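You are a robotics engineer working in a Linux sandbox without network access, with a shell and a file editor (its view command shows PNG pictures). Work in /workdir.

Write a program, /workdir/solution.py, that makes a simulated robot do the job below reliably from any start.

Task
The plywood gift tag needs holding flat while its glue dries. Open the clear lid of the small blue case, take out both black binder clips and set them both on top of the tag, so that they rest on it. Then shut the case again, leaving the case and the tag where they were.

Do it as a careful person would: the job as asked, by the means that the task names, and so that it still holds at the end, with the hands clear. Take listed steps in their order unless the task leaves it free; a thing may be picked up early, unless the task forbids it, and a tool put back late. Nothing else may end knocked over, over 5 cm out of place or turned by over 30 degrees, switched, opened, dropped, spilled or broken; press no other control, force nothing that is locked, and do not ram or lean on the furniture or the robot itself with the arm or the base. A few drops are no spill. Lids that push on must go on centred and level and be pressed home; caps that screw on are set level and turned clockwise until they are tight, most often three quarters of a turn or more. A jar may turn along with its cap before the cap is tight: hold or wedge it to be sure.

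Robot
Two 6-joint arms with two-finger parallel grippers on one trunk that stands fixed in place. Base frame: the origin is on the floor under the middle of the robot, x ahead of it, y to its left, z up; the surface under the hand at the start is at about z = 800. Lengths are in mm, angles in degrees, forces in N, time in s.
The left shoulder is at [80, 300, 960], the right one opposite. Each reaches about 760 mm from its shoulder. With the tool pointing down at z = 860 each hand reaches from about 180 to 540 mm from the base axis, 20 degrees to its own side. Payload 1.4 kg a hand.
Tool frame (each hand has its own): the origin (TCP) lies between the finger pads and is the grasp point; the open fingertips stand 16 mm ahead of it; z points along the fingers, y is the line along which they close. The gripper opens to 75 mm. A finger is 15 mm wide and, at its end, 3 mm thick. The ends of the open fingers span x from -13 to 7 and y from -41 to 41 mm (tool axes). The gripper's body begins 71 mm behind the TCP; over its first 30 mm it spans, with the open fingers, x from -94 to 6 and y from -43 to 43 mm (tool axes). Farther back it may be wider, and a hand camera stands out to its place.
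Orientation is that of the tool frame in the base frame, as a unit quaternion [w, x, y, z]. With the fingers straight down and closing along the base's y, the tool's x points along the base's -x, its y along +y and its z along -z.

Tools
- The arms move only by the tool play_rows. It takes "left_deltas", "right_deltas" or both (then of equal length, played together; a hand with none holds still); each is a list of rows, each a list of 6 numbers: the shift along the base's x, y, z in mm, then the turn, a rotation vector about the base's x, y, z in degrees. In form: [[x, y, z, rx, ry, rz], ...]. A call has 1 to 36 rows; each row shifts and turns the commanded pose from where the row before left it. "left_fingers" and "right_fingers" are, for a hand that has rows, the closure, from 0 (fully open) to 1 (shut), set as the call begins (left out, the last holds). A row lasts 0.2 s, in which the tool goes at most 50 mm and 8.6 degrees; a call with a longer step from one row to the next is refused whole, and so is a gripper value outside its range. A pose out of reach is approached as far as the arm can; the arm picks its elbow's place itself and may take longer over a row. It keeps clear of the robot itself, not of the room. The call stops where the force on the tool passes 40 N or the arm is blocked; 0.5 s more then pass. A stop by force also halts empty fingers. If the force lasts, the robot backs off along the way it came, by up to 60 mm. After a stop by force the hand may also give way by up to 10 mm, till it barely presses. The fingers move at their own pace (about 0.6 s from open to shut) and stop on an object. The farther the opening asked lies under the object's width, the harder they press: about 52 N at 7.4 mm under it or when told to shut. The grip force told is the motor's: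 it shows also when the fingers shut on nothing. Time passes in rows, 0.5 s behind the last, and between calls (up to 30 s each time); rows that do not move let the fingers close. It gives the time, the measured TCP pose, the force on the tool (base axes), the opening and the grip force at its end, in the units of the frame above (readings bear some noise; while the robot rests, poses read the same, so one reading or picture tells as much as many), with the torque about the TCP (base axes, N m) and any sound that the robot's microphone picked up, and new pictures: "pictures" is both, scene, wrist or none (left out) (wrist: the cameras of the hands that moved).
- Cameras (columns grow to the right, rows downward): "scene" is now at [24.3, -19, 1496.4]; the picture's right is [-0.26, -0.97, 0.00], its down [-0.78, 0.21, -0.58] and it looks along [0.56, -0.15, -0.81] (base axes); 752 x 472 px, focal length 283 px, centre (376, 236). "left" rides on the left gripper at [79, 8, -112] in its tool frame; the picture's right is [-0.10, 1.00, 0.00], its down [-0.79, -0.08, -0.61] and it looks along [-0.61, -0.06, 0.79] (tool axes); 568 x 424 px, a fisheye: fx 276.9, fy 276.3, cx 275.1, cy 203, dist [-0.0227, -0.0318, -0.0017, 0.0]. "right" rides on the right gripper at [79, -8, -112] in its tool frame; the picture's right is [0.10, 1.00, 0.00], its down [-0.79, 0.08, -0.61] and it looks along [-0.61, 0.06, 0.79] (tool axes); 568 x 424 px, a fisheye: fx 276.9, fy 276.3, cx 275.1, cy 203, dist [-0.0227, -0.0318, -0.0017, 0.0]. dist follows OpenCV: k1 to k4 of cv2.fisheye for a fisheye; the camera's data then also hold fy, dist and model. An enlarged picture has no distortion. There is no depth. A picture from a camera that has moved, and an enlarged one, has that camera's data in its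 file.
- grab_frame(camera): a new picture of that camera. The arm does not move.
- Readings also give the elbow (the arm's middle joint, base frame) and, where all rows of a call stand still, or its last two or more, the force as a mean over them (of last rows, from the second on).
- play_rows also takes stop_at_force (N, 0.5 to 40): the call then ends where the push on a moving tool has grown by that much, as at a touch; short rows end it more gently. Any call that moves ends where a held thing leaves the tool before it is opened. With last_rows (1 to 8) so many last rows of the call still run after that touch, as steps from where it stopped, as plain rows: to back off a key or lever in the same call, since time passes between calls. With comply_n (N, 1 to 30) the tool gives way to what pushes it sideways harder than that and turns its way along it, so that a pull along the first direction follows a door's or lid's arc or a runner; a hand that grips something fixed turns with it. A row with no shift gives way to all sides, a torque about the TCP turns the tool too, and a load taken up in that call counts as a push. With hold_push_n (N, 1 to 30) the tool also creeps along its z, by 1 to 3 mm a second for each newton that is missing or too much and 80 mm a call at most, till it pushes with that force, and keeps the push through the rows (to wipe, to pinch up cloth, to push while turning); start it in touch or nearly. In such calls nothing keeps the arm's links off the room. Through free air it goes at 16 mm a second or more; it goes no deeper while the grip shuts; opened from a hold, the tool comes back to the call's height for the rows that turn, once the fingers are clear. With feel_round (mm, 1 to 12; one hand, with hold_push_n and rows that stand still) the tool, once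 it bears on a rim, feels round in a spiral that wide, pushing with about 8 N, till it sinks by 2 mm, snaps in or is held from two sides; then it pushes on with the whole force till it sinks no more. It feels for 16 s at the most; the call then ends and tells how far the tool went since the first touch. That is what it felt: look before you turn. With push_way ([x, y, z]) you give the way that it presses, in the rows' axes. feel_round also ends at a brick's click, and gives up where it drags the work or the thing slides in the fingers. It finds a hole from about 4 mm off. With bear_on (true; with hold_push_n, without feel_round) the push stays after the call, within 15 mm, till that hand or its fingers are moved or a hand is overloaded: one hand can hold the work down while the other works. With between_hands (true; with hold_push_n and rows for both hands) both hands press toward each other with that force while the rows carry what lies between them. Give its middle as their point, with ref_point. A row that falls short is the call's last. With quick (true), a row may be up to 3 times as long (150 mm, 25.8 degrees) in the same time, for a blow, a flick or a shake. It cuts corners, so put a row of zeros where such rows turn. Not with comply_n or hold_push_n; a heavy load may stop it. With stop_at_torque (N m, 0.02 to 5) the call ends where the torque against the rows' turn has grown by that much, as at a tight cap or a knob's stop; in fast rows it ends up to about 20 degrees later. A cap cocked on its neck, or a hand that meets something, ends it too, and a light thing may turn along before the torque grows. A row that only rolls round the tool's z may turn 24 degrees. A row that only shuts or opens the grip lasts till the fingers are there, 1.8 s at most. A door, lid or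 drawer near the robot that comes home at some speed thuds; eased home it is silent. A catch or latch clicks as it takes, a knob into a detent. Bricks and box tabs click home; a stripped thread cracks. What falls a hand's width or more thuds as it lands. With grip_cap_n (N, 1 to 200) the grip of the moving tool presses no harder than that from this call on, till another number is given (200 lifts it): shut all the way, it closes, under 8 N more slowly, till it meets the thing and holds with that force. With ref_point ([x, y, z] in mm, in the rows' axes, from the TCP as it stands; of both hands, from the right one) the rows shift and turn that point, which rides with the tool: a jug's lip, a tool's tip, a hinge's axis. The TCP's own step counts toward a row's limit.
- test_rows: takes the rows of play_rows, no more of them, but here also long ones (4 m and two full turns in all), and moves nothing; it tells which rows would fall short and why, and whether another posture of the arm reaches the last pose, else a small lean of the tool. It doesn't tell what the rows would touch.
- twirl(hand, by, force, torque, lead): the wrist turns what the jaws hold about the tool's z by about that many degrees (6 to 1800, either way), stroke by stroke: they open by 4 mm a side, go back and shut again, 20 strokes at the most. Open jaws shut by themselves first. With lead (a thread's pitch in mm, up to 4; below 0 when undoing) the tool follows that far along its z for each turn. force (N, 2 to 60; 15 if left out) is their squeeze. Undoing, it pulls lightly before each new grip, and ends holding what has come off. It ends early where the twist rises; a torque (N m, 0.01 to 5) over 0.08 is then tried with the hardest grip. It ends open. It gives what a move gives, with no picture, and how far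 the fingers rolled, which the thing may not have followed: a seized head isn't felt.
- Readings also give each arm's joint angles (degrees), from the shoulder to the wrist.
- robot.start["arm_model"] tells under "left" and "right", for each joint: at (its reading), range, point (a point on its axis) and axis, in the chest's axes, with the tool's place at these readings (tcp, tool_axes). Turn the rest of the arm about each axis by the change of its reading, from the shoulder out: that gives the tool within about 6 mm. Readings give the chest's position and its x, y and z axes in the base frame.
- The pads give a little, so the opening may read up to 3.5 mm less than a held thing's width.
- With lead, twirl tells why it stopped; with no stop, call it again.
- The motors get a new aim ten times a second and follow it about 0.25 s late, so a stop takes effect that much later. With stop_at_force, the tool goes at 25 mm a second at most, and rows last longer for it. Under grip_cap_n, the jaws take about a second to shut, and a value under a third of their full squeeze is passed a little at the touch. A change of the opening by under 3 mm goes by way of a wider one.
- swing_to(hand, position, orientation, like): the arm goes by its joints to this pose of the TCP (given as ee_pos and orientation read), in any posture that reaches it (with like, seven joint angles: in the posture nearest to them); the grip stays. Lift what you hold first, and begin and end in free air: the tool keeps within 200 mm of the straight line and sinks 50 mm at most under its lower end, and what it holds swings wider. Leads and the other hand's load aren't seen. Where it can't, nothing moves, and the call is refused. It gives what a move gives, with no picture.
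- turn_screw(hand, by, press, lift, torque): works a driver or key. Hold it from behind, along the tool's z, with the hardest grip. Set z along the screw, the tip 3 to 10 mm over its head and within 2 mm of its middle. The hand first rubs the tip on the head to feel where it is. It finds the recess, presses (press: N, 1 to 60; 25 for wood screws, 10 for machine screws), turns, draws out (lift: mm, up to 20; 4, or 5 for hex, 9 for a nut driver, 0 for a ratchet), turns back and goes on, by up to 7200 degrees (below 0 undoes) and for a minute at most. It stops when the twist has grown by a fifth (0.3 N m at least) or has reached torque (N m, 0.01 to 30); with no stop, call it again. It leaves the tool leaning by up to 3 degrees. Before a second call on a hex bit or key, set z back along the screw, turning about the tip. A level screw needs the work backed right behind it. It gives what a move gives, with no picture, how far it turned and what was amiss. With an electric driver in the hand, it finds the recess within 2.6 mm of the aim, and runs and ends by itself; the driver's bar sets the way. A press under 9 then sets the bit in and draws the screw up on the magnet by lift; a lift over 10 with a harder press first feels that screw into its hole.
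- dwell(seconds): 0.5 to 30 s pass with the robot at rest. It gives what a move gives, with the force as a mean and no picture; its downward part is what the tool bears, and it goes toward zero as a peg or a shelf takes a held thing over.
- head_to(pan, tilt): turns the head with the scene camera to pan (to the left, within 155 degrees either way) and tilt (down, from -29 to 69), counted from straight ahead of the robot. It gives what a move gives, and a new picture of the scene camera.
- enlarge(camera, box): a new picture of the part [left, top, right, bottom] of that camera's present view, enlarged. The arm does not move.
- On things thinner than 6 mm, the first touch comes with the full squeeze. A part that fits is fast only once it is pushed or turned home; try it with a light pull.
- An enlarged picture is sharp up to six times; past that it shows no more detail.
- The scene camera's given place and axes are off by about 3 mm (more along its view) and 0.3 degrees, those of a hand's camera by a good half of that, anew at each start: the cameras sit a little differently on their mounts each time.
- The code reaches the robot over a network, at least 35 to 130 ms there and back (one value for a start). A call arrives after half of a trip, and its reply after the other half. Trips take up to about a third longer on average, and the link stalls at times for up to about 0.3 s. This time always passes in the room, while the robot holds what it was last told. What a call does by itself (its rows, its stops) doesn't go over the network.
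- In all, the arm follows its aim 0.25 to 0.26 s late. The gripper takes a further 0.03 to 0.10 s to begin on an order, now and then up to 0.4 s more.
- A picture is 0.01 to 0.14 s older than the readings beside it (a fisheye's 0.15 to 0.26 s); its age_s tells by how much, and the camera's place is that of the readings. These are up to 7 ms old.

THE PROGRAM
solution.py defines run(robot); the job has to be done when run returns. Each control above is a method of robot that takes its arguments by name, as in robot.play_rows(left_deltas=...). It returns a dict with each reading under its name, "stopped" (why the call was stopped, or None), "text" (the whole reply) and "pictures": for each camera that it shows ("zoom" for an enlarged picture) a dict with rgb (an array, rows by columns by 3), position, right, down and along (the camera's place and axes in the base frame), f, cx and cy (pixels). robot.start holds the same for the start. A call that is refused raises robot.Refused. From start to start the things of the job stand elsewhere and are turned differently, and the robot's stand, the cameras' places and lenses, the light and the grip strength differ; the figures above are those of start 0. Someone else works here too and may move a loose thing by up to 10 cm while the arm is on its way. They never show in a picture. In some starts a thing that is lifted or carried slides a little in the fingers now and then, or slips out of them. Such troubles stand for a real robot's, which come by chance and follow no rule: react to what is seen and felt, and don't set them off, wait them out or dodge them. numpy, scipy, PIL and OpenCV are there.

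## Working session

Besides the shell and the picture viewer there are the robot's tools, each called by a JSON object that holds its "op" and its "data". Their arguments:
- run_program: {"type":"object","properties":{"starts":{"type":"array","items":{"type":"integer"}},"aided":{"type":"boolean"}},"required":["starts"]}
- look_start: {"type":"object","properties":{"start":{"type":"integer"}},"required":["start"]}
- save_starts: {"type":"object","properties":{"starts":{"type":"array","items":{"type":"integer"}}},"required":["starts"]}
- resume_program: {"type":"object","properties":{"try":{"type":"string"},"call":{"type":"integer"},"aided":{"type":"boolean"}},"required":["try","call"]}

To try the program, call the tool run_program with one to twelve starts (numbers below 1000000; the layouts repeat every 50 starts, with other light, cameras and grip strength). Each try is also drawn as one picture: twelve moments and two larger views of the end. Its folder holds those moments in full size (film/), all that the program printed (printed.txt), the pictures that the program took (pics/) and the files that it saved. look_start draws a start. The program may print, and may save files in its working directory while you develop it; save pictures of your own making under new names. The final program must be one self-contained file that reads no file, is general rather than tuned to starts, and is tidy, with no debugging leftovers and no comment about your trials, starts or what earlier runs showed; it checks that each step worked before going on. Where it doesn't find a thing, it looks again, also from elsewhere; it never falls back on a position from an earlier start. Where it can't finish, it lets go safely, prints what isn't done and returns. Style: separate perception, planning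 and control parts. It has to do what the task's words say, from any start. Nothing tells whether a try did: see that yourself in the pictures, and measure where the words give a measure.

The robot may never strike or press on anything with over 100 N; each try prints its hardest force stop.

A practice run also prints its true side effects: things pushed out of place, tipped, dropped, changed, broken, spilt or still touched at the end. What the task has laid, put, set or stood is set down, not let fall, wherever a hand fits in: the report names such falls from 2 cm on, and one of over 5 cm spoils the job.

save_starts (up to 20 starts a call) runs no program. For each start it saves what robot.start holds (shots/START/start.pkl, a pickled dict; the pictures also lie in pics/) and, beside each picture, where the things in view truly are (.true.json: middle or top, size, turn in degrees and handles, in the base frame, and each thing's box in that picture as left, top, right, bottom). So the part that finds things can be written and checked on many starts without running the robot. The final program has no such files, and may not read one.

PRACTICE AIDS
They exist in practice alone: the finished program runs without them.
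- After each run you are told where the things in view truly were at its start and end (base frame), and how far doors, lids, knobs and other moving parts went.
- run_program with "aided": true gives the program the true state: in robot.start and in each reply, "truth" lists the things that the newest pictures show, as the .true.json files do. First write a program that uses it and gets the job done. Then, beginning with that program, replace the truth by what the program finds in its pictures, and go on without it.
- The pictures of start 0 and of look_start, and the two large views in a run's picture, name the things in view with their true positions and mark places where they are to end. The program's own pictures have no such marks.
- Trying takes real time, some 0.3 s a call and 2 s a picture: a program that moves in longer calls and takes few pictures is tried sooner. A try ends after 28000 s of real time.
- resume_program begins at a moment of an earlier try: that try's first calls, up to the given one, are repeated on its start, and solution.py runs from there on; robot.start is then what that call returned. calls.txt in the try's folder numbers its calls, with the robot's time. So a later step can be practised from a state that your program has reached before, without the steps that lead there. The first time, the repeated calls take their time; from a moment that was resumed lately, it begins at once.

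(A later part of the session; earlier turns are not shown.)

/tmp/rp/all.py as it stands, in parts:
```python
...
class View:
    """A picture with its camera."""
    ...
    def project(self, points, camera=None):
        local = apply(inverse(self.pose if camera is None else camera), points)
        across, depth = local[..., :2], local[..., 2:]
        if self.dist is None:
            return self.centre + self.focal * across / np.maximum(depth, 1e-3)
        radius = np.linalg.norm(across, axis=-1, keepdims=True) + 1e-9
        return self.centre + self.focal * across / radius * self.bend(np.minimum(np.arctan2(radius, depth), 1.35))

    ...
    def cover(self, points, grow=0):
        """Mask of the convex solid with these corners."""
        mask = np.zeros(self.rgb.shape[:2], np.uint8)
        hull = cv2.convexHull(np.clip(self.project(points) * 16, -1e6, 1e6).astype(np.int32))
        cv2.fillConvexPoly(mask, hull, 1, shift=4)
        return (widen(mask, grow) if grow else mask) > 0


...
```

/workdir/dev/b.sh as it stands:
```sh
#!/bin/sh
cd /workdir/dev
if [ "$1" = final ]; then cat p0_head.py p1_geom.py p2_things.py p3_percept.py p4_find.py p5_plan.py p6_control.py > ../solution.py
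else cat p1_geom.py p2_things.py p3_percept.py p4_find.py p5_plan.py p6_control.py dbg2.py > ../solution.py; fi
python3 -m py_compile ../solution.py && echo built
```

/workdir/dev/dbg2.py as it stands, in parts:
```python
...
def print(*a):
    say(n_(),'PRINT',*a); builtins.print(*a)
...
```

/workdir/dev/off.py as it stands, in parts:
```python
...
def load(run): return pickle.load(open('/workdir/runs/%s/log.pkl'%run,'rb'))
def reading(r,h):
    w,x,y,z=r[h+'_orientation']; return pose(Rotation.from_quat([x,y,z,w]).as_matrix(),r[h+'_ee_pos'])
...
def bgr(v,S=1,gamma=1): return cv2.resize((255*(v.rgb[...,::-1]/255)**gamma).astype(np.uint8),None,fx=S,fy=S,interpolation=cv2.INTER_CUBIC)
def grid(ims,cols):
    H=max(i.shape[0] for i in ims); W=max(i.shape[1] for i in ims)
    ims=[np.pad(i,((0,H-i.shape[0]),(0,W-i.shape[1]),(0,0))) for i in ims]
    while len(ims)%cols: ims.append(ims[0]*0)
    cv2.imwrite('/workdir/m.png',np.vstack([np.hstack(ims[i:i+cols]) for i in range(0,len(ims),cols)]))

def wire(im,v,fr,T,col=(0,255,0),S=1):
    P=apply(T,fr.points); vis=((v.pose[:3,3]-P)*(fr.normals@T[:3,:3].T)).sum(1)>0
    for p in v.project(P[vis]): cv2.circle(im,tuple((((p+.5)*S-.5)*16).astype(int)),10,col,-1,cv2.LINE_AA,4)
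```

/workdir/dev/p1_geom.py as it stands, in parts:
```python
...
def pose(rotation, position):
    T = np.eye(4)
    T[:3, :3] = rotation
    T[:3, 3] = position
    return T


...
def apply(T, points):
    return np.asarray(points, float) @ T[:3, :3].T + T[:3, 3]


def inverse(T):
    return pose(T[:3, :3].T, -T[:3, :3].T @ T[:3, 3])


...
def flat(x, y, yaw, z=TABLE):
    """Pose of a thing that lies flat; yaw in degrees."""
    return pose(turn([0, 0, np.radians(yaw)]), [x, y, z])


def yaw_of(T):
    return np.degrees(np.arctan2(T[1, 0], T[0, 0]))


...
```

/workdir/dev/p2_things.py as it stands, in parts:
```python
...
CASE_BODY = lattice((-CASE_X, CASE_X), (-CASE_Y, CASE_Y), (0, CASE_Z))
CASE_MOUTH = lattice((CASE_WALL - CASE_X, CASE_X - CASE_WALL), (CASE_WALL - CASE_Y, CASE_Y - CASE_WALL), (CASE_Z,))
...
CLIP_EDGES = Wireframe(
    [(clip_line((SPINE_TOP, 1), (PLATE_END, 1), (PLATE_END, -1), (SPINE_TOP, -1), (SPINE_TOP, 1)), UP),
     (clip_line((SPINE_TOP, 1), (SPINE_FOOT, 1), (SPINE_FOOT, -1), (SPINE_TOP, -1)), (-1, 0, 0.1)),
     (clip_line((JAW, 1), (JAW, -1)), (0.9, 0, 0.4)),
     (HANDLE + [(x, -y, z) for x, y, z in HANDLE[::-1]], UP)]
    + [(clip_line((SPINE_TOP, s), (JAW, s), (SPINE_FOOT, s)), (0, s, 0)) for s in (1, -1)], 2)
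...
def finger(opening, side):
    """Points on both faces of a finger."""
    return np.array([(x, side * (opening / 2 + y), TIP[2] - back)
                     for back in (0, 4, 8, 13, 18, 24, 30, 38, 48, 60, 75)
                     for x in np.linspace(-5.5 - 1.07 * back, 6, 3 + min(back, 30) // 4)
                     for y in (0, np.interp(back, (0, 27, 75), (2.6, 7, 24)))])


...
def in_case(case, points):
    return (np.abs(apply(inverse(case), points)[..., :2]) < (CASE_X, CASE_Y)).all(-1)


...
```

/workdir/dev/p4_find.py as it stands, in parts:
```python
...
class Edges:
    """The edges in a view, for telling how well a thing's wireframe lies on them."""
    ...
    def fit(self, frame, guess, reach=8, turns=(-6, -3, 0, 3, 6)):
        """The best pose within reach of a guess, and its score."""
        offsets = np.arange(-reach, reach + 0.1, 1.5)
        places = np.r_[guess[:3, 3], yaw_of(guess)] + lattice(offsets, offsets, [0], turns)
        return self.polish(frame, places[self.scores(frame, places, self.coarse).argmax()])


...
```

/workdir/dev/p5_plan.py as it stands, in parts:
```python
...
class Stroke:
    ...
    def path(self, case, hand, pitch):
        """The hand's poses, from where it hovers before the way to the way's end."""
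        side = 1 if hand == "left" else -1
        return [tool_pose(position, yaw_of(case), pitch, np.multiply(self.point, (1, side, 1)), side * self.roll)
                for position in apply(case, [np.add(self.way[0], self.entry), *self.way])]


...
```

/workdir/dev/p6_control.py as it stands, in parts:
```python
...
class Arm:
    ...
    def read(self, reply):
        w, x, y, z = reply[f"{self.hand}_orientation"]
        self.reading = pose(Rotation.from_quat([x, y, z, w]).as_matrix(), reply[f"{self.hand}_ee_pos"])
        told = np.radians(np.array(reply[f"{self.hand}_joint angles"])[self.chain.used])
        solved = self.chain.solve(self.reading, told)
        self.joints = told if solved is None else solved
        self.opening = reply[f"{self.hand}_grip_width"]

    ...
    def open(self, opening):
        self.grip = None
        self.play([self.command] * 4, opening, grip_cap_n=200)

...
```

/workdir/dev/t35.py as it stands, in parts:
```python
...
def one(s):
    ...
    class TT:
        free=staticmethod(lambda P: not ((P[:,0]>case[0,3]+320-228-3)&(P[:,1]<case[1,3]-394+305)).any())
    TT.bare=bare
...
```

View /workdir/m.png

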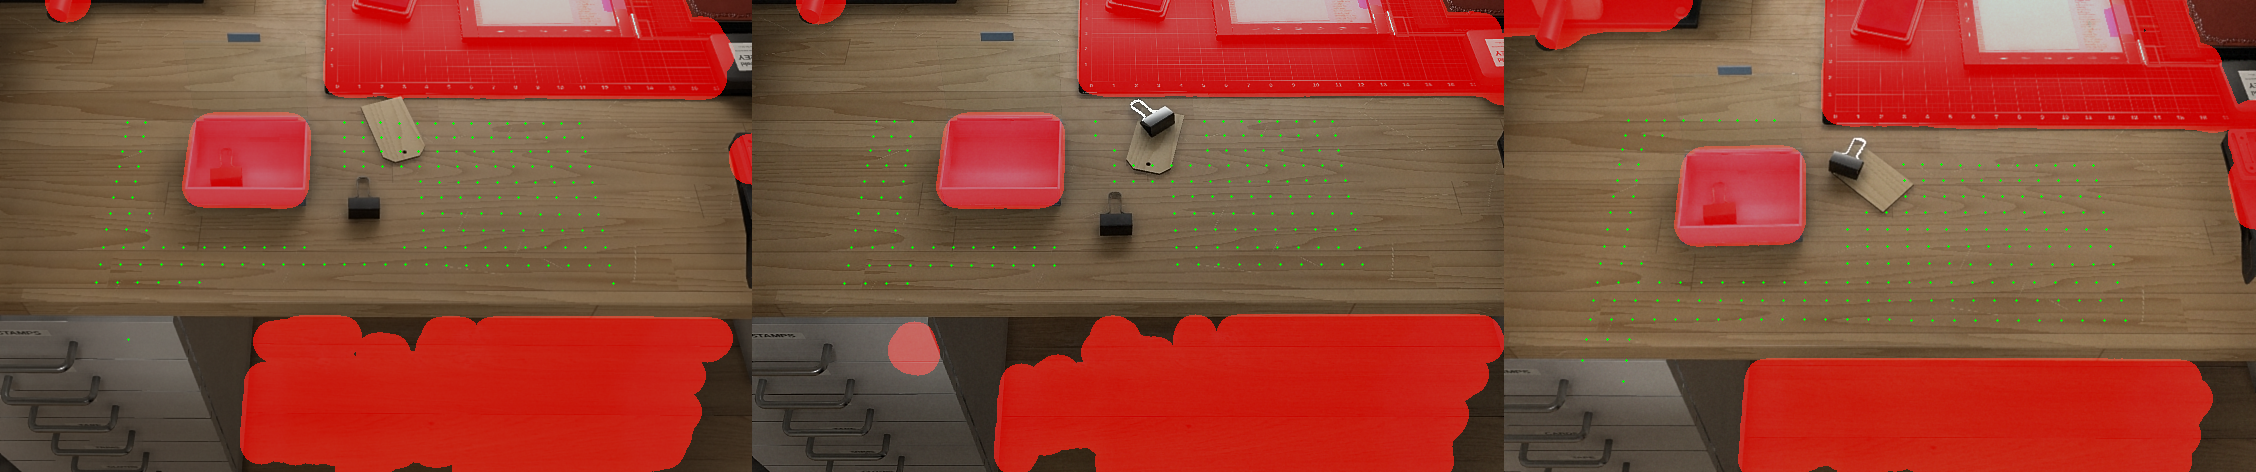

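```bash
cd /workdir/dev; sed -i 's/case\[0,3\]+320-228-3/case[0,3]+100/' t35.py; timeout 560 python3 t35.py 2 | grep -E "MAT|SPARE|FAIL|X!|\(| s[0-5] |^19|^33"
```

```text
 6 [538 100] [416 -90] l60... | l20/0 r3 s5 d27.. | l20/0 r7 s6 d18.. l45... l35... t6
 8 [538 150] [485 -19] l60... | l20/0 r3 s5 d27.. | l20/0 r7 s6 d18.. l45... l30... t5
19 [538 100] [590 -53] l60... | l20/0 r3 R.. | r40/0 r9 s6 d30.. | l20/0 r7 R.. | r25/0 r9 s7 d17.. l45... l35... t17
22 [488 100] [523 -26] l60... | l20/0 r3 R.. | l25/0 r9 s6 d29.(6) | l25/0 r5 s7 d23.. l35... l30... t10
33 [488 100] [ 544 -174] l60... | l20/0 r3 R.. | r25/0 r9 s6 d26.. | l25/0 r5 R.. | r20/0 r9 s8 d16.. l35... l30... t13
```

```bash
cd /workdir/dev; ./b.sh
```

```text
built
```

{"op": "run_program", "data": {"starts": [19,33,24,25,27,30], "aided": true}}

```text
start 19: the program ran to its end; ended at 325 s after 139 calls; force stops 0; side effects: none; picture: runs/024_start19/film.png
truly, at the start (base frame, mm): clip case lid middle [534.0, 100.0, 831.0], turned to -0.0 degrees (shut 0.0, open 120.0); binder clip middle [535.0, 125.0, 811.0], turned -85.0 degrees; plywood gift tag middle [590.0, -53.0, 801.0], turned 19.0 degrees; binder clip middle [535.0, 75.0, 811.0], turned -85.0 degrees; clip case middle [535.0, 100.0, 815.0], turned -90.0 degrees; grey ink pad lid middle [679.0, -472.0, 820.0], turned 2.0 degrees; grey ink pad middle [679.0, -472.0, 814.0], turned 2.0 degrees; stamps drawer middle [598.0, 365.0, 618.0], slid to 0.0 (shut 0.0, open 340.0); embosser crank middle [757.0, 325.0, 870.0], turned to 0.0 degrees (shut 0.0, open 360.0); masking tape strip middle [792.0, -324.0, 813.0], turned -90.0 degrees; inks drawer middle [598.0, 365.0, 514.0], slid to 0.0 (shut 0.0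, open 340.0); card panel middle [817.0, -216.0, 810.0], its own corners [[746.0, -163.0, 810.0], [748.0, -272.0, 810.0], [889.0, -269.0, 810.0], [887.0, -160.0, 810.0]], 100% lying open
truly, at the end (base frame, mm): clip case lid middle [539.0, 103.0, 831.0], turned to -0.0 degrees (shut 0.0, open 120.0); binder clip middle [573.0, -47.0, 811.0], turned -31.0 degrees; plywood gift tag middle [590.0, -53.0, 801.0], turned 19.0 degrees; binder clip middle [614.0, -38.0, 811.0], turned -31.0 degrees; clip case middle [540.0, 103.0, 815.0], turned -90.0 degrees; grey ink pad lid middle [679.0, -472.0, 820.0], turned 2.0 degrees; grey ink pad middle [679.0, -472.0, 814.0], turned 2.0 degrees; stamps drawer middle [598.0, 365.0, 618.0], slid to 0.0 (shut 0.0, open 340.0)
truly, parts that move: clip case lid turns from 0 (shut) to 120 (open) degrees: -0 at the start, -0 to 105.1 on the way, -0 at the end; stamps drawer slides from 0 (shut) to 340 (open) mm: 0 at the start, 0 to 0 on the way, 0 at the end; embosser crank turns from 0 (shut) to 360 (open) degrees: 0 at the start, 0 to 0 on the way, 0 at the end; inks drawer slides from 0 (shut) to 340 (open) mm: 0 at the start, 0 to 0 on the way, 0 at the end; embossing folder leaf turns from 0 (shut) to 112 (open) degrees: -0 at the start, -0 to -0 on the way, -0 at the end; embosser platform slides from 0 (shut) to 252 (open) mm: 0 at the start, 0 to 0 on the way, 0 at the end
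Looking again, as the left hand was stopped (stopped in row 8 (left hand): the held thing left the tool; the commanded pose is now the measured one)
Done: both clips rest on the tag and the case is shut.

start 33: the program ran to its end; ended at 267 s after 118 calls; force stops 0; side effects: none; picture: runs/024_start33/film.png
truly, at the start (base frame, mm): clip case lid middle [484.0, 100.0, 831.0], turned to -0.0 degrees (shut 0.0, open 120.0); binder clip middle [485.0, 125.0, 811.0], turned -85.0 degrees; plywood gift tag middle [544.0, -174.0, 801.0], turned -172.0 degrees; binder clip middle [485.0, 75.0, 811.0], turned -85.0 degrees; clip case middle [485.0, 100.0, 815.0], turned -90.0 degrees; grey ink pad lid middle [629.0, -472.0, 820.0], turned 2.0 degrees; grey ink pad middle [629.0, -472.0, 814.0], turned 2.0 degrees; embosser crank middle [707.0, 325.0, 870.0], turned to 0.0 degrees (shut 0.0, open 360.0); stamps drawer middle [548.0, 365.0, 618.0], slid to 0.0 (shut 0.0, open 340.0); masking tape strip middle [742.0, -324.0, 813.0], turned -90.0 degrees; card panel middle [767.0, -216.0, 810.0], its own corners [[696.0, -163.0, 810.0], [698.0, -272.0, 810.0], [839.0, -269.0, 810.0], [837.0, -160.0, 810.0]], 100% lying open; inks drawer middle [548.0, 365.0, 514.0], slid to 0.0 (shut 0.0, open 340.0); scrap paper sheet middle [798.0, -238.0, 809.0], its own corners [[689.0, -156.0, 809.0], [690.0, -321.0, 809.0], [907.0, -320.0, 809.0], [906.0, -154.0, 809.0]], 100% lying open; stamping press middle [798.0, -240.0, 812.0], turned -90.0 degrees; background stamp middle [770.0, -463.0, 817.0], turned -89.0 degrees; glass craft mat middle [808.0, -294.0, 802.0], turned -90.0 degrees
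truly, at the end (base frame, mm): clip case lid middle [488.0, 102.0, 831.0], turned to -0.0 degrees (shut 0.0, open 120.0); binder clip middle [440.0, -227.0, 811.0], turned -138.0 degrees; plywood gift tag middle [459.0, -222.0, 801.0], turned -172.0 degrees; binder clip middle [480.0, -211.0, 811.0], turned 8.0 degrees; grey ink pad lid middle [629.0, -472.0, 820.0], turned 2.0 degrees; grey ink pad middle [629.0, -472.0, 814.0], turned 2.0 degrees; clip case middle [489.0, 102.0, 815.0], turned -89.0 degrees; stamps drawer middle [548.0, 365.0, 618.0], slid to 0.0 (shut 0.0, open 340.0); embosser crank middle [707.0, 325.0, 870.0], turned to 0.0 degrees (shut 0.0, open 360.0); masking tape strip middle [742.0, -324.0, 813.0], turned -90.0 degrees; inks drawer middle [548.0, 365.0, 514.0], slid to 0.0 (shut 0.0, open 340.0); background stamp middle [770.0, -463.0, 817.0], turned -89.0 degrees
truly, parts that move: clip case lid turns from 0 (shut) to 120 (open) degrees: -0 at the start, -0 to 106.5 on the way, -0 at the end; embosser crank turns from 0 (shut) to 360 (open) degrees: 0 at the start, 0 to 0 on the way, 0 at the end; stamps drawer slides from 0 (shut) to 340 (open) mm: 0 at the start, 0 to 0 on the way, 0 at the end; inks drawer slides from 0 (shut) to 340 (open) mm: 0 at the start, 0 to 0 on the way, 0 at the end; embossing folder leaf turns from 0 (shut) to 112 (open) degrees: -0 at the start, -0 to -0 on the way, -0 at the end; embosser platform slides from 0 (shut) to 252 (open) mm: 0 at the start, 0 to 0 on the way, 0 at the end
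Done: both clips rest on the tag and the case is shut.

start 24: the program ran to its end; ended at 266 s after 107 calls; force stops 0; side effects: none; picture: runs/024_start24/film.png
truly, at the start (base frame, mm): clip case lid middle [534.0, 50.0, 831.0], turned to -0.0 degrees (shut 0.0, open 120.0); binder clip middle [535.0, 75.0, 811.0], turned -85.0 degrees; plywood gift tag middle [482.0, -211.0, 801.0], turned 165.0 degrees; binder clip middle [535.0, 25.0, 811.0], turned -85.0 degrees; clip case middle [535.0, 50.0, 815.0], turned -90.0 degrees; stamps drawer middle [598.0, 315.0, 618.0], slid to 0.0 (shut 0.0, open 340.0); embosser crank middle [757.0, 275.0, 870.0], turned to 0.0 degrees (shut 0.0, open 360.0); grey ink pad lid middle [679.0, -522.0, 820.0], turned 2.0 degrees; grey ink pad middle [679.0, -522.0, 814.0], turned 2.0 degrees; masking tape strip middle [792.0, -374.0, 813.0], turned -90.0 degrees; inks drawer middle [598.0, 315.0, 514.0], slid to 0.0 (shut 0.0, open 340.0); card panel middle [817.0, -266.0, 810.0], its own corners [[746.0, -213.0, 810.0], [748.0, -322.0, 810.0], [889.0, -319.0, 810.0], [887.0, -210.0, 810.0]], 100% lying open
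truly, at the end (base frame, mm): clip case lid middle [535.0, 52.0, 831.0], turned to -0.0 degrees (shut 0.0, open 120.0); binder clip middle [466.0, -203.0, 811.0], turned -49.0 degrees; plywood gift tag middle [482.0, -211.0, 801.0], turned 165.0 degrees; binder clip middle [507.0, -223.0, 811.0], turned -174.0 degrees; grey ink pad lid middle [679.0, -522.0, 820.0], turned 2.0 degrees; grey ink pad middle [679.0, -522.0, 814.0], turned 2.0 degrees; stamps drawer middle [598.0, 315.0, 618.0], slid to 0.0 (shut 0.0, open 340.0); clip case middle [537.0, 52.0, 815.0], turned -88.0 degrees; embosser crank middle [757.0, 275.0, 870.0], turned to 0.0 degrees (shut 0.0, open 360.0); masking tape strip middle [792.0, -374.0, 813.0], turned -90.0 degrees
truly, parts that move: clip case lid turns from 0 (shut) to 120 (open) degrees: -0 at the start, -0 to 104.2 on the way, -0 at the end; stamps drawer slides from 0 (shut) to 340 (open) mm: 0 at the start, 0 to 0 on the way, 0 at the end; embosser crank turns from 0 (shut) to 360 (open) degrees: 0 at the start, 0 to 0 on the way, 0 at the end; inks drawer slides from 0 (shut) to 340 (open) mm: 0 at the start, 0 to 0 on the way, 0 at the end; embossing folder leaf turns from 0 (shut) to 112 (open) degrees: -0 at the start, -0 to -0 on the way, -0 at the end; embosser platform slides from 0 (shut) to 252 (open) mm: 0 at the start, 0 to 0 on the way, 0 at the end
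Done: both clips rest on the tag and the case is shut.

start 25: the program ran to its end; ended at 196 s after 82 calls; force stops 0; side effects: none; picture: runs/024_start25/film.png
truly, at the start (base frame, mm): clip case lid middle [484.0, 150.0, 831.0], turned to -0.0 degrees (shut 0.0, open 120.0); binder clip middle [485.0, 175.0, 811.0], turned -85.0 degrees; plywood gift tag middle [361.0, -66.0, 801.0], turned 74.0 degrees; binder clip middle [485.0, 125.0, 811.0], turned -85.0 degrees; clip case middle [485.0, 150.0, 815.0], turned -90.0 degrees; grey ink pad lid middle [629.0, -422.0, 820.0], turned 2.0 degrees; grey ink pad middle [629.0, -422.0, 814.0], turned 2.0 degrees; embosser crank middle [707.0, 375.0, 870.0], turned to 0.0 degrees (shut 0.0, open 360.0); stamps drawer middle [548.0, 415.0, 618.0], slid to 0.0 (shut 0.0, open 340.0); masking tape strip middle [742.0, -274.0, 813.0], turned -90.0 degrees; background stamp middle [770.0, -413.0, 817.0], turned -89.0 degrees; card panel middle [767.0, -166.0, 810.0], its own corners [[696.0, -113.0, 810.0], [698.0, -222.0, 810.0], [839.0, -219.0, 810.0], [837.0, -110.0, 810.0]], 100% lying open; inks drawer middle [548.0, 415.0, 514.0], slid to 0.0 (shut 0.0, open 340.0); stamping press lid middle [799.0, -396.0, 812.0], turned to 181.0 degrees (shut 0.0, open 181.0); foam pad middle [799.0, -405.0, 807.0], its own corners [[686.0, -327.0, 807.0], [694.0, -493.0, 806.0], [912.0, -482.0, 807.0], [904.0, -317.0, 807.0]], 100% lying open; glass craft mat middle [808.0, -244.0, 802.0], turned -90.0 degrees
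truly, at the end (base frame, mm): clip case lid middle [490.0, 150.0, 831.0], turned to -0.0 degrees (shut 0.0, open 120.0); binder clip middle [368.0, -50.0, 811.0], turned -155.0 degrees; plywood gift tag middle [361.0, -66.0, 801.0], turned 74.0 degrees; binder clip middle [359.0, -90.0, 811.0], turned -106.0 degrees; clip case middle [492.0, 150.0, 815.0], turned -89.0 degrees; grey ink pad lid middle [629.0, -422.0, 820.0], turned 2.0 degrees; grey ink pad middle [629.0, -422.0, 814.0], turned 2.0 degrees; stamps drawer middle [548.0, 415.0, 618.0], slid to 0.0 (shut 0.0, open 340.0); embosser crank middle [707.0, 375.0, 870.0], turned to 0.0 degrees (shut 0.0, open 360.0); masking tape strip middle [742.0, -274.0, 813.0], turned -90.0 degrees; background stamp middle [770.0, -413.0, 817.0], turned -89.0 degrees; inks drawer middle [548.0, 415.0, 514.0], slid to 0.0 (shut 0.0, open 340.0)
truly, parts that move: clip case lid turns from 0 (shut) to 120 (open) degrees: -0 at the start, -0 to 104.4 on the way, -0 at the end; embosser crank turns from 0 (shut) to 360 (open) degrees: 0 at the start, 0 to 0 on the way, 0 at the end; stamps drawer slides from 0 (shut) to 340 (open) mm: 0 at the start, 0 to 0 on the way, 0 at the end; inks drawer slides from 0 (shut) to 340 (open) mm: 0 at the start, 0 to 0 on the way, 0 at the end; stamping press lid turns from 0 (shut) to 181 (open) degrees: 181 at the start, 181 to 181 on the way, 181 at the end; embossing folder leaf turns from 0 (shut) to 112 (open) degrees: -0 at the start, -0 to -0 on the way, -0 at the end; embosser platform slides from 0 (shut) to 252 (open) mm: 0 at the start, 0 to 0 on the way, 0 at the end
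Done: both clips rest on the tag and the case is shut.

start 27: the program ran to its end; ended at 203 s after 96 calls; force stops 0; side effects: none; picture: runs/024_start27/film.png
truly, at the start (base frame, mm): clip case lid middle [434.0, 100.0, 831.0], turned to -0.0 degrees (shut 0.0, open 120.0); binder clip middle [435.0, 125.0, 811.0], turned -85.0 degrees; plywood gift tag middle [367.0, -69.0, 801.0], turned 33.0 degrees; binder clip middle [435.0, 75.0, 811.0], turned -85.0 degrees; clip case middle [435.0, 100.0, 815.0], turned -90.0 degrees; grey ink pad lid middle [579.0, -472.0, 820.0], turned 2.0 degrees; grey ink pad middle [579.0, -472.0, 814.0], turned 2.0 degrees; embosser crank middle [657.0, 325.0, 870.0], turned to 0.0 degrees (shut 0.0, open 360.0); stamps drawer middle [498.0, 365.0, 618.0], slid to 0.0 (shut 0.0, open 340.0); masking tape strip middle [692.0, -324.0, 813.0], turned -90.0 degrees; card panel middle [717.0, -216.0, 810.0], its own corners [[646.0, -163.0, 810.0], [648.0, -272.0, 810.0], [789.0, -269.0, 810.0], [787.0, -160.0, 810.0]], 100% lying open; scrap paper sheet middle [748.0, -238.0, 809.0], its own corners [[639.0, -156.0, 809.0], [640.0, -321.0, 809.0], [857.0, -320.0, 809.0], [856.0, -154.0, 809.0]], 100% lying open; stamping press middle [748.0, -240.0, 812.0], turned -90.0 degrees; background stamp middle [720.0, -463.0, 817.0], turned -89.0 degrees; glass craft mat middle [758.0, -294.0, 802.0], turned -90.0 degrees; stamping press lid middle [749.0, -446.0, 812.0], turned to 181.0 degrees (shut 0.0, open 181.0)
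truly, at the end (base frame, mm): clip case lid middle [441.0, 104.0, 831.0], turned to -0.0 degrees (shut 0.0, open 120.0); binder clip middle [386.0, -62.0, 811.0], turned -159.0 degrees; plywood gift tag middle [367.0, -69.0, 801.0], turned 33.0 degrees; binder clip middle [350.0, -85.0, 811.0], turned -148.0 degrees; grey ink pad lid middle [579.0, -472.0, 820.0], turned 2.0 degrees; grey ink pad middle [579.0, -472.0, 814.0], turned 2.0 degrees; embosser crank middle [657.0, 325.0, 870.0], turned to 0.0 degrees (shut 0.0, open 360.0); clip case middle [442.0, 104.0, 815.0], turned -89.0 degrees; stamps drawer middle [498.0, 365.0, 618.0], slid to 0.0 (shut 0.0, open 340.0); masking tape strip middle [692.0, -324.0, 813.0], turned -90.0 degrees; background stamp middle [720.0, -463.0, 817.0], turned -89.0 degrees; inks drawer middle [498.0, 365.0, 514.0], slid to 0.0 (shut 0.0, open 340.0); card panel middle [717.0, -216.0, 810.0], its own corners [[646.0, -163.0, 810.0], [648.0, -272.0, 810.0], [789.0, -269.0, 810.0], [787.0, -160.0, 810.0]], 100% lying open; stamping press lid middle [749.0, -446.0, 812.0], turned to 181.0 degrees (shut 0.0, open 181.0); foam pad middle [749.0, -455.0, 807.0], its own corners [[636.0, -377.0, 807.0], [644.0, -543.0, 806.0], [862.0, -532.0, 807.0], [854.0, -367.0, 807.0]], 100% lying open; glass craft mat middle [758.0, -294.0, 802.0], turned -90.0 degrees
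truly, parts that move: clip case lid turns from 0 (shut) to 120 (open) degrees: -0 at the start, -0 to 105 on the way, -0 at the end; embosser crank turns from 0 (shut) to 360 (open) degrees: 0 at the start, 0 to 0 on the way, 0 at the end; stamps drawer slides from 0 (shut) to 340 (open) mm: 0 at the start, 0 to 0 on the way, 0 at the end; stamping press lid turns from 0 (shut) to 181 (open) degrees: 181 at the start, 181 to 181 on the way, 181 at the end; inks drawer slides from 0 (shut) to 340 (open) mm: 0 at the start, 0 to 0 on the way, 0 at the end; embossing folder leaf turns from 0 (shut) to 112 (open) degrees: -0 at the start, -0 to -0 on the way, -0 at the end; embosser platform slides from 0 (shut) to 252 (open) mm: 0 at the start, 0 to 0 on the way, 0 at the end
Done: both clips rest on the tag and the case is shut.

start 30: the program ran to its end; ended at 255 s after 117 calls; force stops 0; side effects: none; picture: runs/024_start30/film.png
truly, at the start (base frame, mm): clip case lid middle [534.0, 150.0, 831.0], turned to -0.0 degrees (shut 0.0, open 120.0); binder clip middle [535.0, 175.0, 811.0], turned -85.0 degrees; plywood gift tag middle [537.0, -167.0, 801.0], turned -174.0 degrees; binder clip middle [535.0, 125.0, 811.0], turned -85.0 degrees; clip case middle [535.0, 150.0, 815.0], turned -90.0 degrees; grey ink pad lid middle [679.0, -422.0, 820.0], turned 2.0 degrees; grey ink pad middle [679.0, -422.0, 814.0], turned 2.0 degrees; stamps drawer middle [598.0, 415.0, 618.0], slid to 0.0 (shut 0.0, open 340.0); embosser crank middle [757.0, 375.0, 870.0], turned to 0.0 degrees (shut 0.0, open 360.0); masking tape strip middle [792.0, -274.0, 813.0], turned -90.0 degrees; inks drawer middle [598.0, 415.0, 514.0], slid to 0.0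 (shut 0.0, open 340.0); background stamp middle [820.0, -413.0, 817.0], turned -89.0 degrees
truly, at the end (base frame, mm): clip case lid middle [537.0, 153.0, 831.0], turned to -0.0 degrees (shut 0.0, open 120.0); binder clip middle [438.0, -187.0, 811.0], turned -144.0 degrees; plywood gift tag middle [451.0, -178.0, 801.0], turned -172.0 degrees; binder clip middle [472.0, -167.0, 811.0], turned 8.0 degrees; clip case middle [538.0, 153.0, 815.0], turned -89.0 degrees; grey ink pad lid middle [679.0, -422.0, 820.0], turned 2.0 degrees; grey ink pad middle [679.0, -422.0, 814.0], turned 2.0 degrees; stamps drawer middle [598.0, 415.0, 618.0], slid to 0.0 (shut 0.0, open 340.0); embosser crank middle [757.0, 375.0, 870.0], turned to 0.0 degrees (shut 0.0, open 360.0)
truly, parts that move: clip case lid turns from 0 (shut) to 120 (open) degrees: -0 at the start, -0 to 104.5 on the way, -0 at the end; stamps drawer slides from 0 (shut) to 340 (open) mm: 0 at the start, 0 to 0 on the way, 0 at the end; embosser crank turns from 0 (shut) to 360 (open) degrees: 0 at the start, 0 to 0 on the way, 0 at the end; inks drawer slides from 0 (shut) to 340 (open) mm: 0 at the start, 0 to 0 on the way, 0 at the end; embossing folder leaf turns from 0 (shut) to 112 (open) degrees: -0 at the start, -0 to -0 on the way, -0 at the end; embosser platform slides from 0 (shut) to 252 (open) mm: 0 at the start, 0 to 0 on the way, 0 at the end; stamping press lid turns from 0 (shut) to 181 (open) degrees: 181 at the start, 181 to 181 on the way, 181 at the end
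Done: both clips rest on the tag and the case is shut.
```

```bash
cd /workdir; python3 dev/sm.py 024 | cut -c1-360 | sed 's/<#[0-9]* t[0-9]* Done[^>]*>/DONE/'; python3 - <<'E'
import pickle,numpy as np
for s in (33,30):
    log=pickle.load(open('/workdir/runs/024_start%d/log.pkl'%s,'rb')); last=None; pos=None
    for i,(n,k,r) in enumerate(log):
        if 'left_ee_pos' in r: pos=(r['left_ee_pos'],r['right_ee_pos'])
        for t in r.get('truth') or []:
            if 'gift' in t['name']:
                c=np.array(t['centre'])
                if last is not None and np.linalg.norm(c-last[1])>5: print(s,'before',last,'after',i,c,pos)
                last=(i,c,pos)
E
```

```text
024_start19 l60:0>105 [L20/0 r3.2 y0 relay] <#30 STOP stopped in row 8 (left hand): the held thing left the tool; the commanded pose is now the measured on> <#31 t70 Looking again, as the left hand was stopped (stopped in row 8 (left hand): the held thing left the too> SURVEY [L20/0 r3.5 y0 relay] sag5.8(0.49) [R40/0 r33.9 y58 s6.0] [L20/0 r7.4 y0 relay] [R3
    min: loc 60.00 case 0.61 clip 0.39 tag 0.85 | scene tag 0.77 clip2 - clip3max 0.00 | settle max 1.8
024_start24 l60:0>105 [R30/0 r1.4 y-85 s6.5] [L30/0 r4.2 y-45 relay] [R20/0 r21.3 y44 s7.4] l55:0>72 l40:0>0 <#102 heard: thud> DONE
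    min: loc 43.00 case 0.60 clip 0.34 tag 0.75 | scene tag 0.75 clip2 - clip3max 0.00 | settle max 2.0
024_start25 l60:0>105 [L20/0 r2.6 y-16 s6.9] [L20/0 r7.6 y-66 s6.9] l30:0>72 l30:0>0 <#78 heard: thud> DONE
    min: loc 108.00 case 0.67 clip 0.54 tag 0.75 | scene tag 0.81 clip2 - clip3max 0.00 | settle max 1.6
024_start27 l60:0>105 [L20/0 r2.9 y-56 s6.9] [L20/0 r7.2 y-66 s7.4] l25:0>72 l30:0>0 <#91 heard: thud> DONE
    min: loc 137.00 case 0.62 clip 0.48 tag 0.62 | scene tag 0.76 clip2 - clip3max 0.00 | settle max 2.0
024_start30 l60:0>105 [L20/0 r3.0 y-20 relay] [R35/0 r41.6 y75 s6.5] [L20/0 r7.6 y0 relay] [R20/0 r59.7 y-52 s8.1] l45:0>72 l30:0>0 <#113 heard: thud> DONE
    min: loc 69.00 case 0.67 clip 0.57 tag 0.06 | scene tag 0.79 clip2 - clip3max 0.00 | settle max 1.9
024_start33 l60:0>105 [L20/0 r3.1 y-20 relay] [R30/0 r15.3 y78 s6.5] [L25/0 r6.2 y0 relay] [R20/0 r63.3 y-61 s7.1] l40:0>72 l30:0>0 <#113 heard: thud> DONE
    min: loc 83.00 case 0.59 clip 0.43 tag 0.03 | scene tag 0.77 clip2 - clip3max 0.00 | settle max 1.8
33 before (46, array([ 544., -174.,  801.]), ([359.4, 375.1, 900.4], [358.2, -379.1, 899.9])) after 47 [ 459. -222.  801.] ([359.1, 375.2, 900.3], [470.0, -11.9, 856.3])
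30 before (41, array([ 537., -167.,  801.]), ([364.4, 378.1, 901.9], [358.1, -380.8, 900.6])) after 42 [ 451. -178.  801.] ([363.3, 378.4, 901.5], [497.3, 8.3, 852.0])
```

```bash
cd /workdir; grep -v -E "mount" runs/024_start19/say.txt | sed -n '/plan/,$p' | head -42 | cut -c1-215; echo ======; grep -v -E "mount|find_clips" runs/024_start33/say.txt | sed -n '/R30\|pitch=30/,$p' | head -30 | cut -c1-200; python3 - <<'E'
import pickle,numpy as np
log=pickle.load(open('/workdir/runs/024_start19/log.pkl','rb'))
for i,(n,k,r) in enumerate(log[:48]):
    c=[(t['centre'],t['yaw'],t['tilt']) for t in r.get('truth') or [] if t['name']=='binder clip']
    if i>25 and c: print(i,n,c)
E
```

```text
#24 t43 plan 7.0s Grip(hand='left', pitch=20, heading=0, sag=0.0) room 3.2 to [500. -20. 800.   0.] slack -77.1 bare 190 spare 4
   #25 t58 follow left 27 to [ 514.2   72.9  863.6 -176. ] miss [-1.2  0.4  0.3] rot [ 0.1 -0.   0.1] F [-8.6  4.5 -1.5] w 41.0
     locate n=197 shift [-2.4 -0.4 -0.3] [ 0.1 -0.  -0.1]
     hand fit clip [537.2  74.5 802.    4. ] -> [537.9  74.  802.    2.7] 0.61
   #27 t61 follow left 10 to [ 514.9   73.   821.6 -177.3] miss [ 0.6 -1.   1.6] rot [-0.1 -0.3 -0.3] F [ 4.1 -2.2  1.5] w 41.0
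   #28 t62 settled miss [ 0.5 -0.6  0.7]
   #29 t65 hold 31.6
  #30 STOP stopped in row 8 (left hand): the held thing left the tool; the commanded pose is now the measured one
#31 t70 PRINT Looking again, as the left hand was stopped (stopped in row 8 (left hand): the held thing left the tool; the commanded pose is now the measured one)
#31 t70 WITHDRAW
   #33 t73 follow left 6 to [ 514.8   73.3  895.3 -177.6] miss [-0.6  0.1 -1.3] rot [ 0. -0. -0.] F [-0.5  0.9 -2.1] w 41.0
   #34 t79 follow left 27 to [ 360.  380.  900. -180.] miss [ 2.5  0.9 -1. ] rot [-0.1 -0.4 -0.2] F [ 0.8  0.2 -0.6] w 41.0
     find_clips [('[536.9 124.4 802.    6. ]', 0.67), ('[532.9  74.1 802.    3.6]', 0.47), ('[638.2  -2.1 800.  -93.5]', 0.23), ('[611.  -75.6 803.  -71.6]', 0.18)]
     fit_tag [ 589.3  -53.7  800.  -161.8] 0.84
#35 t79 examine 0.8s case [535.4  99.8 800.   -0.1] lid 107.2 tag [ 589.3  -53.7  800.  -161.8] clips ['[536.9 124.4 802.    6. ]']
     find_clips [('[537.6 123.8 802.    5.1]', 0.63), ('[534.1  75.2 802.    6.7]', 0.41), ('[667.6  49.  800.   88.7]', 0.32), ('[ 590.1  -42.6  803.  -158.2]', 0.27)]
     find_clips [('[537.1 124.6 802.    6. ]', 0.65), ('[533.   74.3 802.    3.3]', 0.49), ('[640.7  -2.6 800.  -89.5]', 0.23), ('[ 593.6  -54.   803.  -162.2]', 0.17)]
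     fit_tag [ 589.4  -53.5  800.  -162.2] 0.83
#37 t79 examine 0.8s case [535.6  99.8 800.   -0.1] lid 107.0 tag [ 589.4  -53.5  800.  -162.2] clips ['[537.1 124.6 802.    6. ]']
   #38 t84 follow left 8 to [ 290.  400.  900. -180.] miss [-0.6 -0.8 -0.4] rot [ 0.  -0.1  0.2] F [ 0.6  0.1 -0.8] w 41.0
   #39 t86 follow right 7 to [ 290. -400.  900. -180.] miss [-0.5 -0.5  1.9] rot [ 0.4 -0.1  0.2] F [ 3.7 -0.6  0.5] w 75.0
#45 t88 survey 1 advance 0.19
     find_clips [('[537.5 125.1 802.    6.2]', 0.66), ('[533.9  73.8 802.    0.7]', 0.52), ('[637.8  -1.9 800.  -91.9]', 0.24), ('[619.2 -73.1 803.  -70.3]', 0.15)]
     fit_tag [ 590.3  -53.   800.  -161.9] 0.84
#46 t88 examine 0.8s case [536.1 100.3 800.   -0.1] lid 107.2 tag [ 590.3  -53.   800.  -161.9] clips ['[537.5 125.1 802.    6.2]', '[533.9  73.8 802.    0.7]']
#47 t88 plan 7.3s Grip(hand='left', pitch=20, heading=0, sag=0.0) room 3.5 to [500. -20. 800.   0.] slack -77.7 bare 188 spare 4
   #48 t104 follow left 31 to [ 510.9   73.5  863.6 -179.3] miss [-0.3  2.  -1.1] rot [0.2 0.1 0. ] F [-0.6  0.8  0.5] w 41.0
     locate n=192 shift [ 1.2  0.6 -0. ] [-0.1 -0.1  0.4]
     hand fit clip [533.9  73.8 802.    0.7] -> [527.9  73.3 802.   -1.1] 0.39
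   #50 t108 follow left 10 to [504.9  73.7 821.6 178.9] miss [ 0.4 -0.5 -1.8] rot [-0.  -0.3 -0.1] F [ 0.2 -0.5  1.9] w 41.0
   #52 t110 settled miss [0.3 0.5 0.8]
   #53 t113 hold 31.2
   #54 t115 follow left 8 to [504.9  73.7 864.6 178.9] miss [ 0.6 -0.9  3.4] rot [-0.  -0.6  0.1] F [ 0.3  0.  -2.4] w 31.2
   #54 t115 hold 31.2
     sag 0.0 score 0.45 0.0s
   #56 t118 follow left 14 to [ 477.   -20.   843.6 -180. ] miss [ 1.9 -0.3  1.4] rot [ 0.  -0.4  0.1] F [-2.7  3.1  0.7] w 31.0
   #56 t118 hold 31.0
     sag 5.8 score 0.49 0.0s
     locate n=242 shift [ 0.   0.7 -1.4] [ 0.2  0.  -0. ]
   #59 t121 follow left 4 to [ 477.   -20.   827.4 -180. ] miss [ 0.4  0.5 -1.7] rot [-0.  -0.2  0. ] F [-0.5  1.   2.7] w 31.0
   #59 t121 settled miss [ 0.4  0.5 -1.7]
   #61 t124 follow left 6 to [ 476.2  -20.1  858.8 -180. ] miss [-0.7  0.2  0.4] rot [0.1 0.1 0.1] F [ 0.2  1.  -2.5] w 38.0
======
#46 t89 plan 0.9s Grip(hand='right', pitch=30, heading=0, sag=0.0) room 15.3 to [ 576.8 -168.4  803.    78.3] slack 6.5 bare 182 spare 7
   #47 t98 follow right 30 to [474.5 -12.4 861.4 162.2] miss [ 0.  -0.8  0.3] rot [-0.1 -0.2 -0.3] F [-5.3 -4.2 -0.1] w 41.1
     locate n=203 shift [-1.  -1.8 -4.4] [-0.9  0.2 -0.1]
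     hand fit clip [498.8 -20.2 800.  -17.8] -> [499.1 -20.2 800.  -17.8] 0.62
   #49 t101 follow right 9 to [474.8 -12.4 819.4 162.2] miss [ 0.9 -0.3 -0.5] rot [ 0.1 -0.1 -0. ] F [ 1.4 -0.5  1.9] w 41.1
   #49 t101 settled miss [ 0.9 -0.3 -0.5]
   #50 t104 hold 30.9
   #51 t105 follow right 5 to [474.8 -12.4 843.4 162.2] miss [0.2 1.8 2.9] rot [ 0.2 -0.5  0.2] F [-0.3  0.6 -2.4] w 30.9
   #51 t105 hold 30.9
     sag 0.0 score 0.57 0.0s
   #53 t111 follow right 23 to [ 571.7 -193.4  846.4 -101.7] miss [-0.7  0.8 -0.9] rot [ 0.1 -0.1  0.3] F [-2.9  0.3  0.8] w 30.9
   #53 t111 hold 30.9
     sag 0.0 score 0.48 0.0s
     locate n=100 shift [ 2.4 -0.1  1.6] [ 0.6 -0.2  0.2]
     hand fit tag [ 549.5 -178.5  800.     8.3] -> [ 549.  -173.9  800.    -0.7] 0.03
     fit_tag [ 464.5 -226.8  800.     8.3] 0.87
   #56 t116 follow right 10 to [ 489.6 -242.8  846.4  -81.7] miss [ 0.4 -0.6  3.8] rot [ 0.4 -0.6 -0.1] F [ 5.1  0.5 -0.2] w 30.9
   #56 t116 hold 30.9
     sag 0.0 score 0.50 0.0s
     locate n=150 shift [ 0.4 -0.7  0. ] [ 0.2 -0.2 -0.1]
     hand fit tag [ 464.5 -226.8  800.     8.3] -> [ 464.7 -226.   800.     7.7] 0.87
   #59 t119 follow right 5 to [ 489.6 -242.3  824.4  -82.3] miss [ 0.2 -0.6  0.4] rot [ 0.1 -0.2 -0.3] F [-0.4 -0.3  1.8] w 30.9
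   #59 t119 settled miss [ 0.2 -0.6  0.4]
   #61 t122 follow right 6 to [ 489.4 -242.   855.9  -82.4] miss [-0.  -0.4  2.7] rot [-0.1 -0.3  0.2] F [-0.5 -0.3 -2.4] w 37.8
   #62 t128 follow right 23 to [ 360. -380.  900. -180.] miss [-1.6 -1.4 -0.7] rot [-0.1  0.3  0. ] F [ 5.6 -1.5 -0.7] w 37.8
     fit_tag [ 463.7 -226.3  800.     8.3] 0.8
#63 t128 examine 0.8s case [489.5  96.7 800.    0.2] lid 109.2 tag [ 463.7 -226.3  800.     8.3] clips ['[ 484.  -213.9  803.    97.5]', '[491.  121.3 802.    6.2]']
#64 t128 plan 1.7s Grip(hand='left', pitch=25, heading=0, sag=0.0) room 6.2 to [480. -60. 800.   0.] slack -148.9 bare 178 spare 7
   #65 t137 follow left 23 to [ 466.9  118.7  863.5 -173.8] miss [ 0.9 -0.5  0.9] rot [-0.  -0.4  0. ] F [-3.7  1.9  0.7] w 40.5
     locate n=216 shift [-0.7 -0.4  0.8] [-0.5 -0.1 -0.3]
26 grab_frame [([536.0, 125.0, 811.0], -84.0, 0), ([536.0, 75.0, 811.0], -85.0, 0)]
27 play_rows [([536.0, 125.0, 811.0], -84.0, 0), ([536.0, 75.0, 811.0], -85.0, 0)]
28 play_rows [([536.0, 125.0, 811.0], -84.0, 0), ([536.0, 75.0, 811.0], -85.0, 0)]
29 play_rows [([536.0, 125.0, 811.0], -84.0, 0), ([536.0, 74.0, 811.0], -85.0, 0)]
30 play_rows [([536.0, 124.0, 811.0], -84.0, 0), ([532.0, 74.0, 811.0], -88.0, 0)]
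31 dwell [([536.0, 124.0, 811.0], -84.0, 0), ([532.0, 74.0, 811.0], -88.0, 0)]
32 play_rows [([536.0, 124.0, 811.0], -84.0, 0), ([532.0, 74.0, 811.0], -88.0, 0)]
33 play_rows [([536.0, 124.0, 811.0], -84.0, 0), ([532.0, 74.0, 811.0], -88.0, 0)]
34 play_rows [([536.0, 124.0, 811.0], -84.0, 0), ([532.0, 74.0, 811.0], -88.0, 0)]
35 enlarge [([536.0, 124.0, 811.0], -84.0, 0), ([532.0, 74.0, 811.0], -88.0, 0)]
36 enlarge [([536.0, 124.0, 811.0], -84.0, 0), ([532.0, 74.0, 811.0], -88.0, 0)]
37 enlarge [([536.0, 124.0, 811.0], -84.0, 0), ([532.0, 74.0, 811.0], -88.0, 0)]
38 play_rows [([536.0, 124.0, 811.0], -84.0, 0), ([532.0, 74.0, 811.0], -88.0, 0)]
39 play_rows [([536.0, 124.0, 811.0], -84.0, 0), ([532.0, 74.0, 811.0], -88.0, 0)]
40 head_to [([536.0, 124.0, 811.0], -84.0, 0), ([532.0, 74.0, 811.0], -88.0, 0)]
41 enlarge [([536.0, 124.0, 811.0], -84.0, 0), ([532.0, 74.0, 811.0], -88.0, 0)]
42 enlarge [([536.0, 124.0, 811.0], -84.0, 0), ([532.0, 74.0, 811.0], -88.0, 0)]
43 enlarge [([536.0, 124.0, 811.0], -84.0, 0), ([532.0, 74.0, 811.0], -88.0, 0)]
44 enlarge [([536.0, 124.0, 811.0], -84.0, 0), ([532.0, 74.0, 811.0], -88.0, 0)]
45 enlarge [([536.0, 124.0, 811.0], -84.0, 0), ([532.0, 74.0, 811.0], -88.0, 0)]
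46 enlarge [([536.0, 124.0, 811.0], -84.0, 0), ([532.0, 74.0, 811.0], -88.0, 0)]
47 enlarge [([536.0, 124.0, 811.0], -84.0, 0), ([532.0, 74.0, 811.0], -88.0, 0)]
```

```bash
cd /workdir/dev; cat > t46.py <<'E'
exec(open('off.py').read())
run='024_start19'; log=load(run); notes=pickle.load(open('../runs/%s/notes.pkl'%run,'rb'))
ims=[]
def crop(v,T,S,half):
    im=bgr(v,S,0.55); raw=im.copy(); wire(im,v,CLIP_EDGES,T,S=S); c=((v.project(T[:3,3]+[-8,0,5])+.5)*S).astype(int)
    return [a[max(c[1]-half,0):c[1]+half,max(c[0]-half,0):c[0]+half] for a in (raw,im)]
k=[k for kind,i,k in notes if kind=='examine' and i==35][0]
ims+=crop(View(log[35][2]['pictures']['zoom'],k['advance']),flat(532.9,74.1,3.6,802),4,200)
k=[k for kind,i,k in notes if kind=='fit' and i==49][0]; v=View(log[49][2]['pictures']['left']); v.pose=k['camera']
ims+=crop(v,k['found'],4,200)
grid(ims,4)
E
python3 t46.py
```

```text
(no output)
```

View /workdir/m.png

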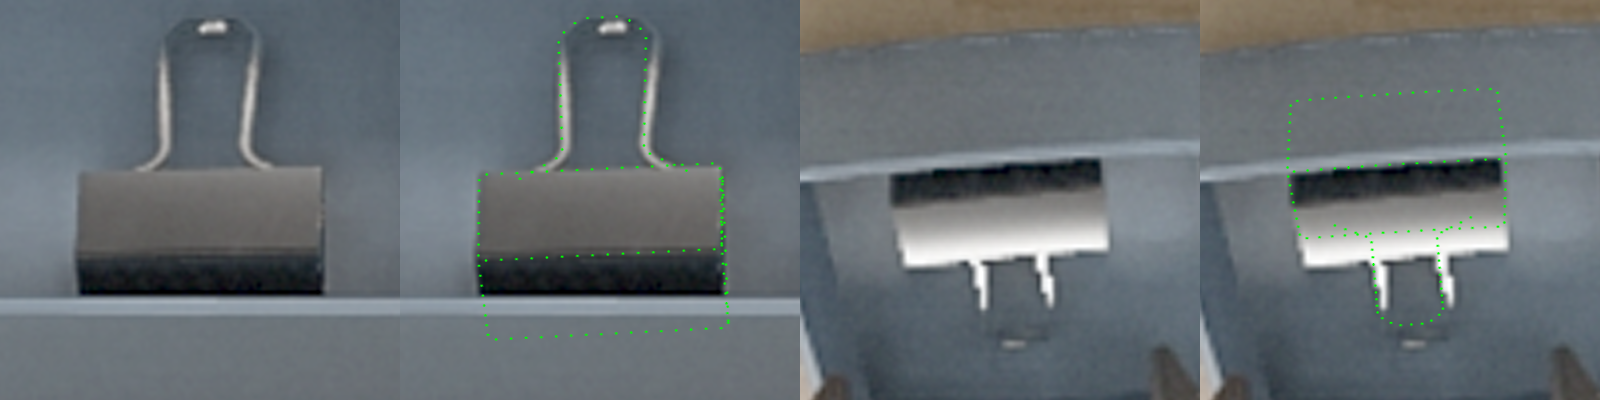

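```bash
cd /workdir/dev; cat > t47.py <<'E'
exec(open('off.py').read())
import re,os
def near_walls(view, case):
    camera = apply(inverse(case), view.pose[:3, 3])
    return [apply(case, np.vstack([solid[side * solid[:, axis] > 0] for solid in (CASE_BODY, CASE_MOUTH)]))
            for axis, half in enumerate((CASE_X, CASE_Y)) for side in (1, -1) if side * camera[axis] > half]
R=[]
for d in sorted(glob.glob('../runs/020*')+glob.glob('../runs/02[3-9]*')):
    run=os.path.basename(d); log=load(run); notes=pickle.load(open(d+'/notes.pkl','rb')); case=None
    for kind,i,k in notes:
        if kind=='examine' and k['scene']: case=k['scene']['case']
        if kind=='fit' and k['what']=='clip' and in_case(case,k['guess'][:3,3]):
            h=log[i][1]['camera']; v=View(log[i][2]['pictures'][h]); given=v.pose; v.pose=k['camera']
            rd=[r for n,_,r in log[:i] if h+'_ee_pos' in r][-1]; tool=v.pose@inverse(given)@reading(rd,h)
            sol=[apply(tool,finger(41,s)) for s in (1,-1)]
            e=Edges(v,k['guess'][:3,3],np.any([v.cover(s,5) for s in sol]+[v.cover(s,3) for s in near_walls(v,case)],0))
            f,s=e.fit(CLIP_EDGES,k['guess'],6); g=inverse(k['guess'])
            R.append((run,i,P0:=np.r_[(g@k['found'])[:2,3],yaw_of(g@k['found'])],k['score'],np.r_[(g@f)[:2,3],yaw_of(g@f)],s))
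for r in R:
    if np.abs(r[2][:2]).max()>2 or np.abs(r[4][:2]).max()>2 or r[5]<.45: print('%s #%d old %s %.2f new %s %.2f'%r)
print(len(R),'old rms',np.sqrt(np.mean([r[2]**2 for r in R],0)),'new rms',np.sqrt(np.mean([r[4]**2 for r in R],0)),'new min score %.2f'%min(r[5] for r in R))
E
python3 t47.py
```

```text
020_start14 #61 old [2.1 0.9 2. ] 0.41 new [0.6 0.9 2.2] 0.51
023_start16 #26 old [ 2.4 -1.  -2.6] 0.51 new [ 1.  -0.8 -2.6] 0.54
023_start17 #41 old [ 1.  -0.6 -0.4] 0.37 new [ 1.1 -0.6 -0.4] 0.45
023_start23 #71 old [0.1 0.8 2.9] 0.33 new [1.1 1.4 4.2] 0.41
024_start19 #49 old [-6.  -0.4 -1.8] 0.39 new [-0.  -0.5 -1.5] 0.52
024_start24 #27 old [0.5 0.5 2.7] 0.34 new [0.7 0.3 2.7] 0.45
024_start24 #43 old [ 0.7 -0.2  1. ] 0.35 new [ 1.3 -0.2  0.8] 0.42
024_start27 #50 old [ 2.4 -0.6 -1.1] 0.48 new [ 1.4 -0.7 -1.5] 0.56
53 old rms [1.4 0.8 1.9] new rms [0.7 0.8 2.3] new min score 0.41
```

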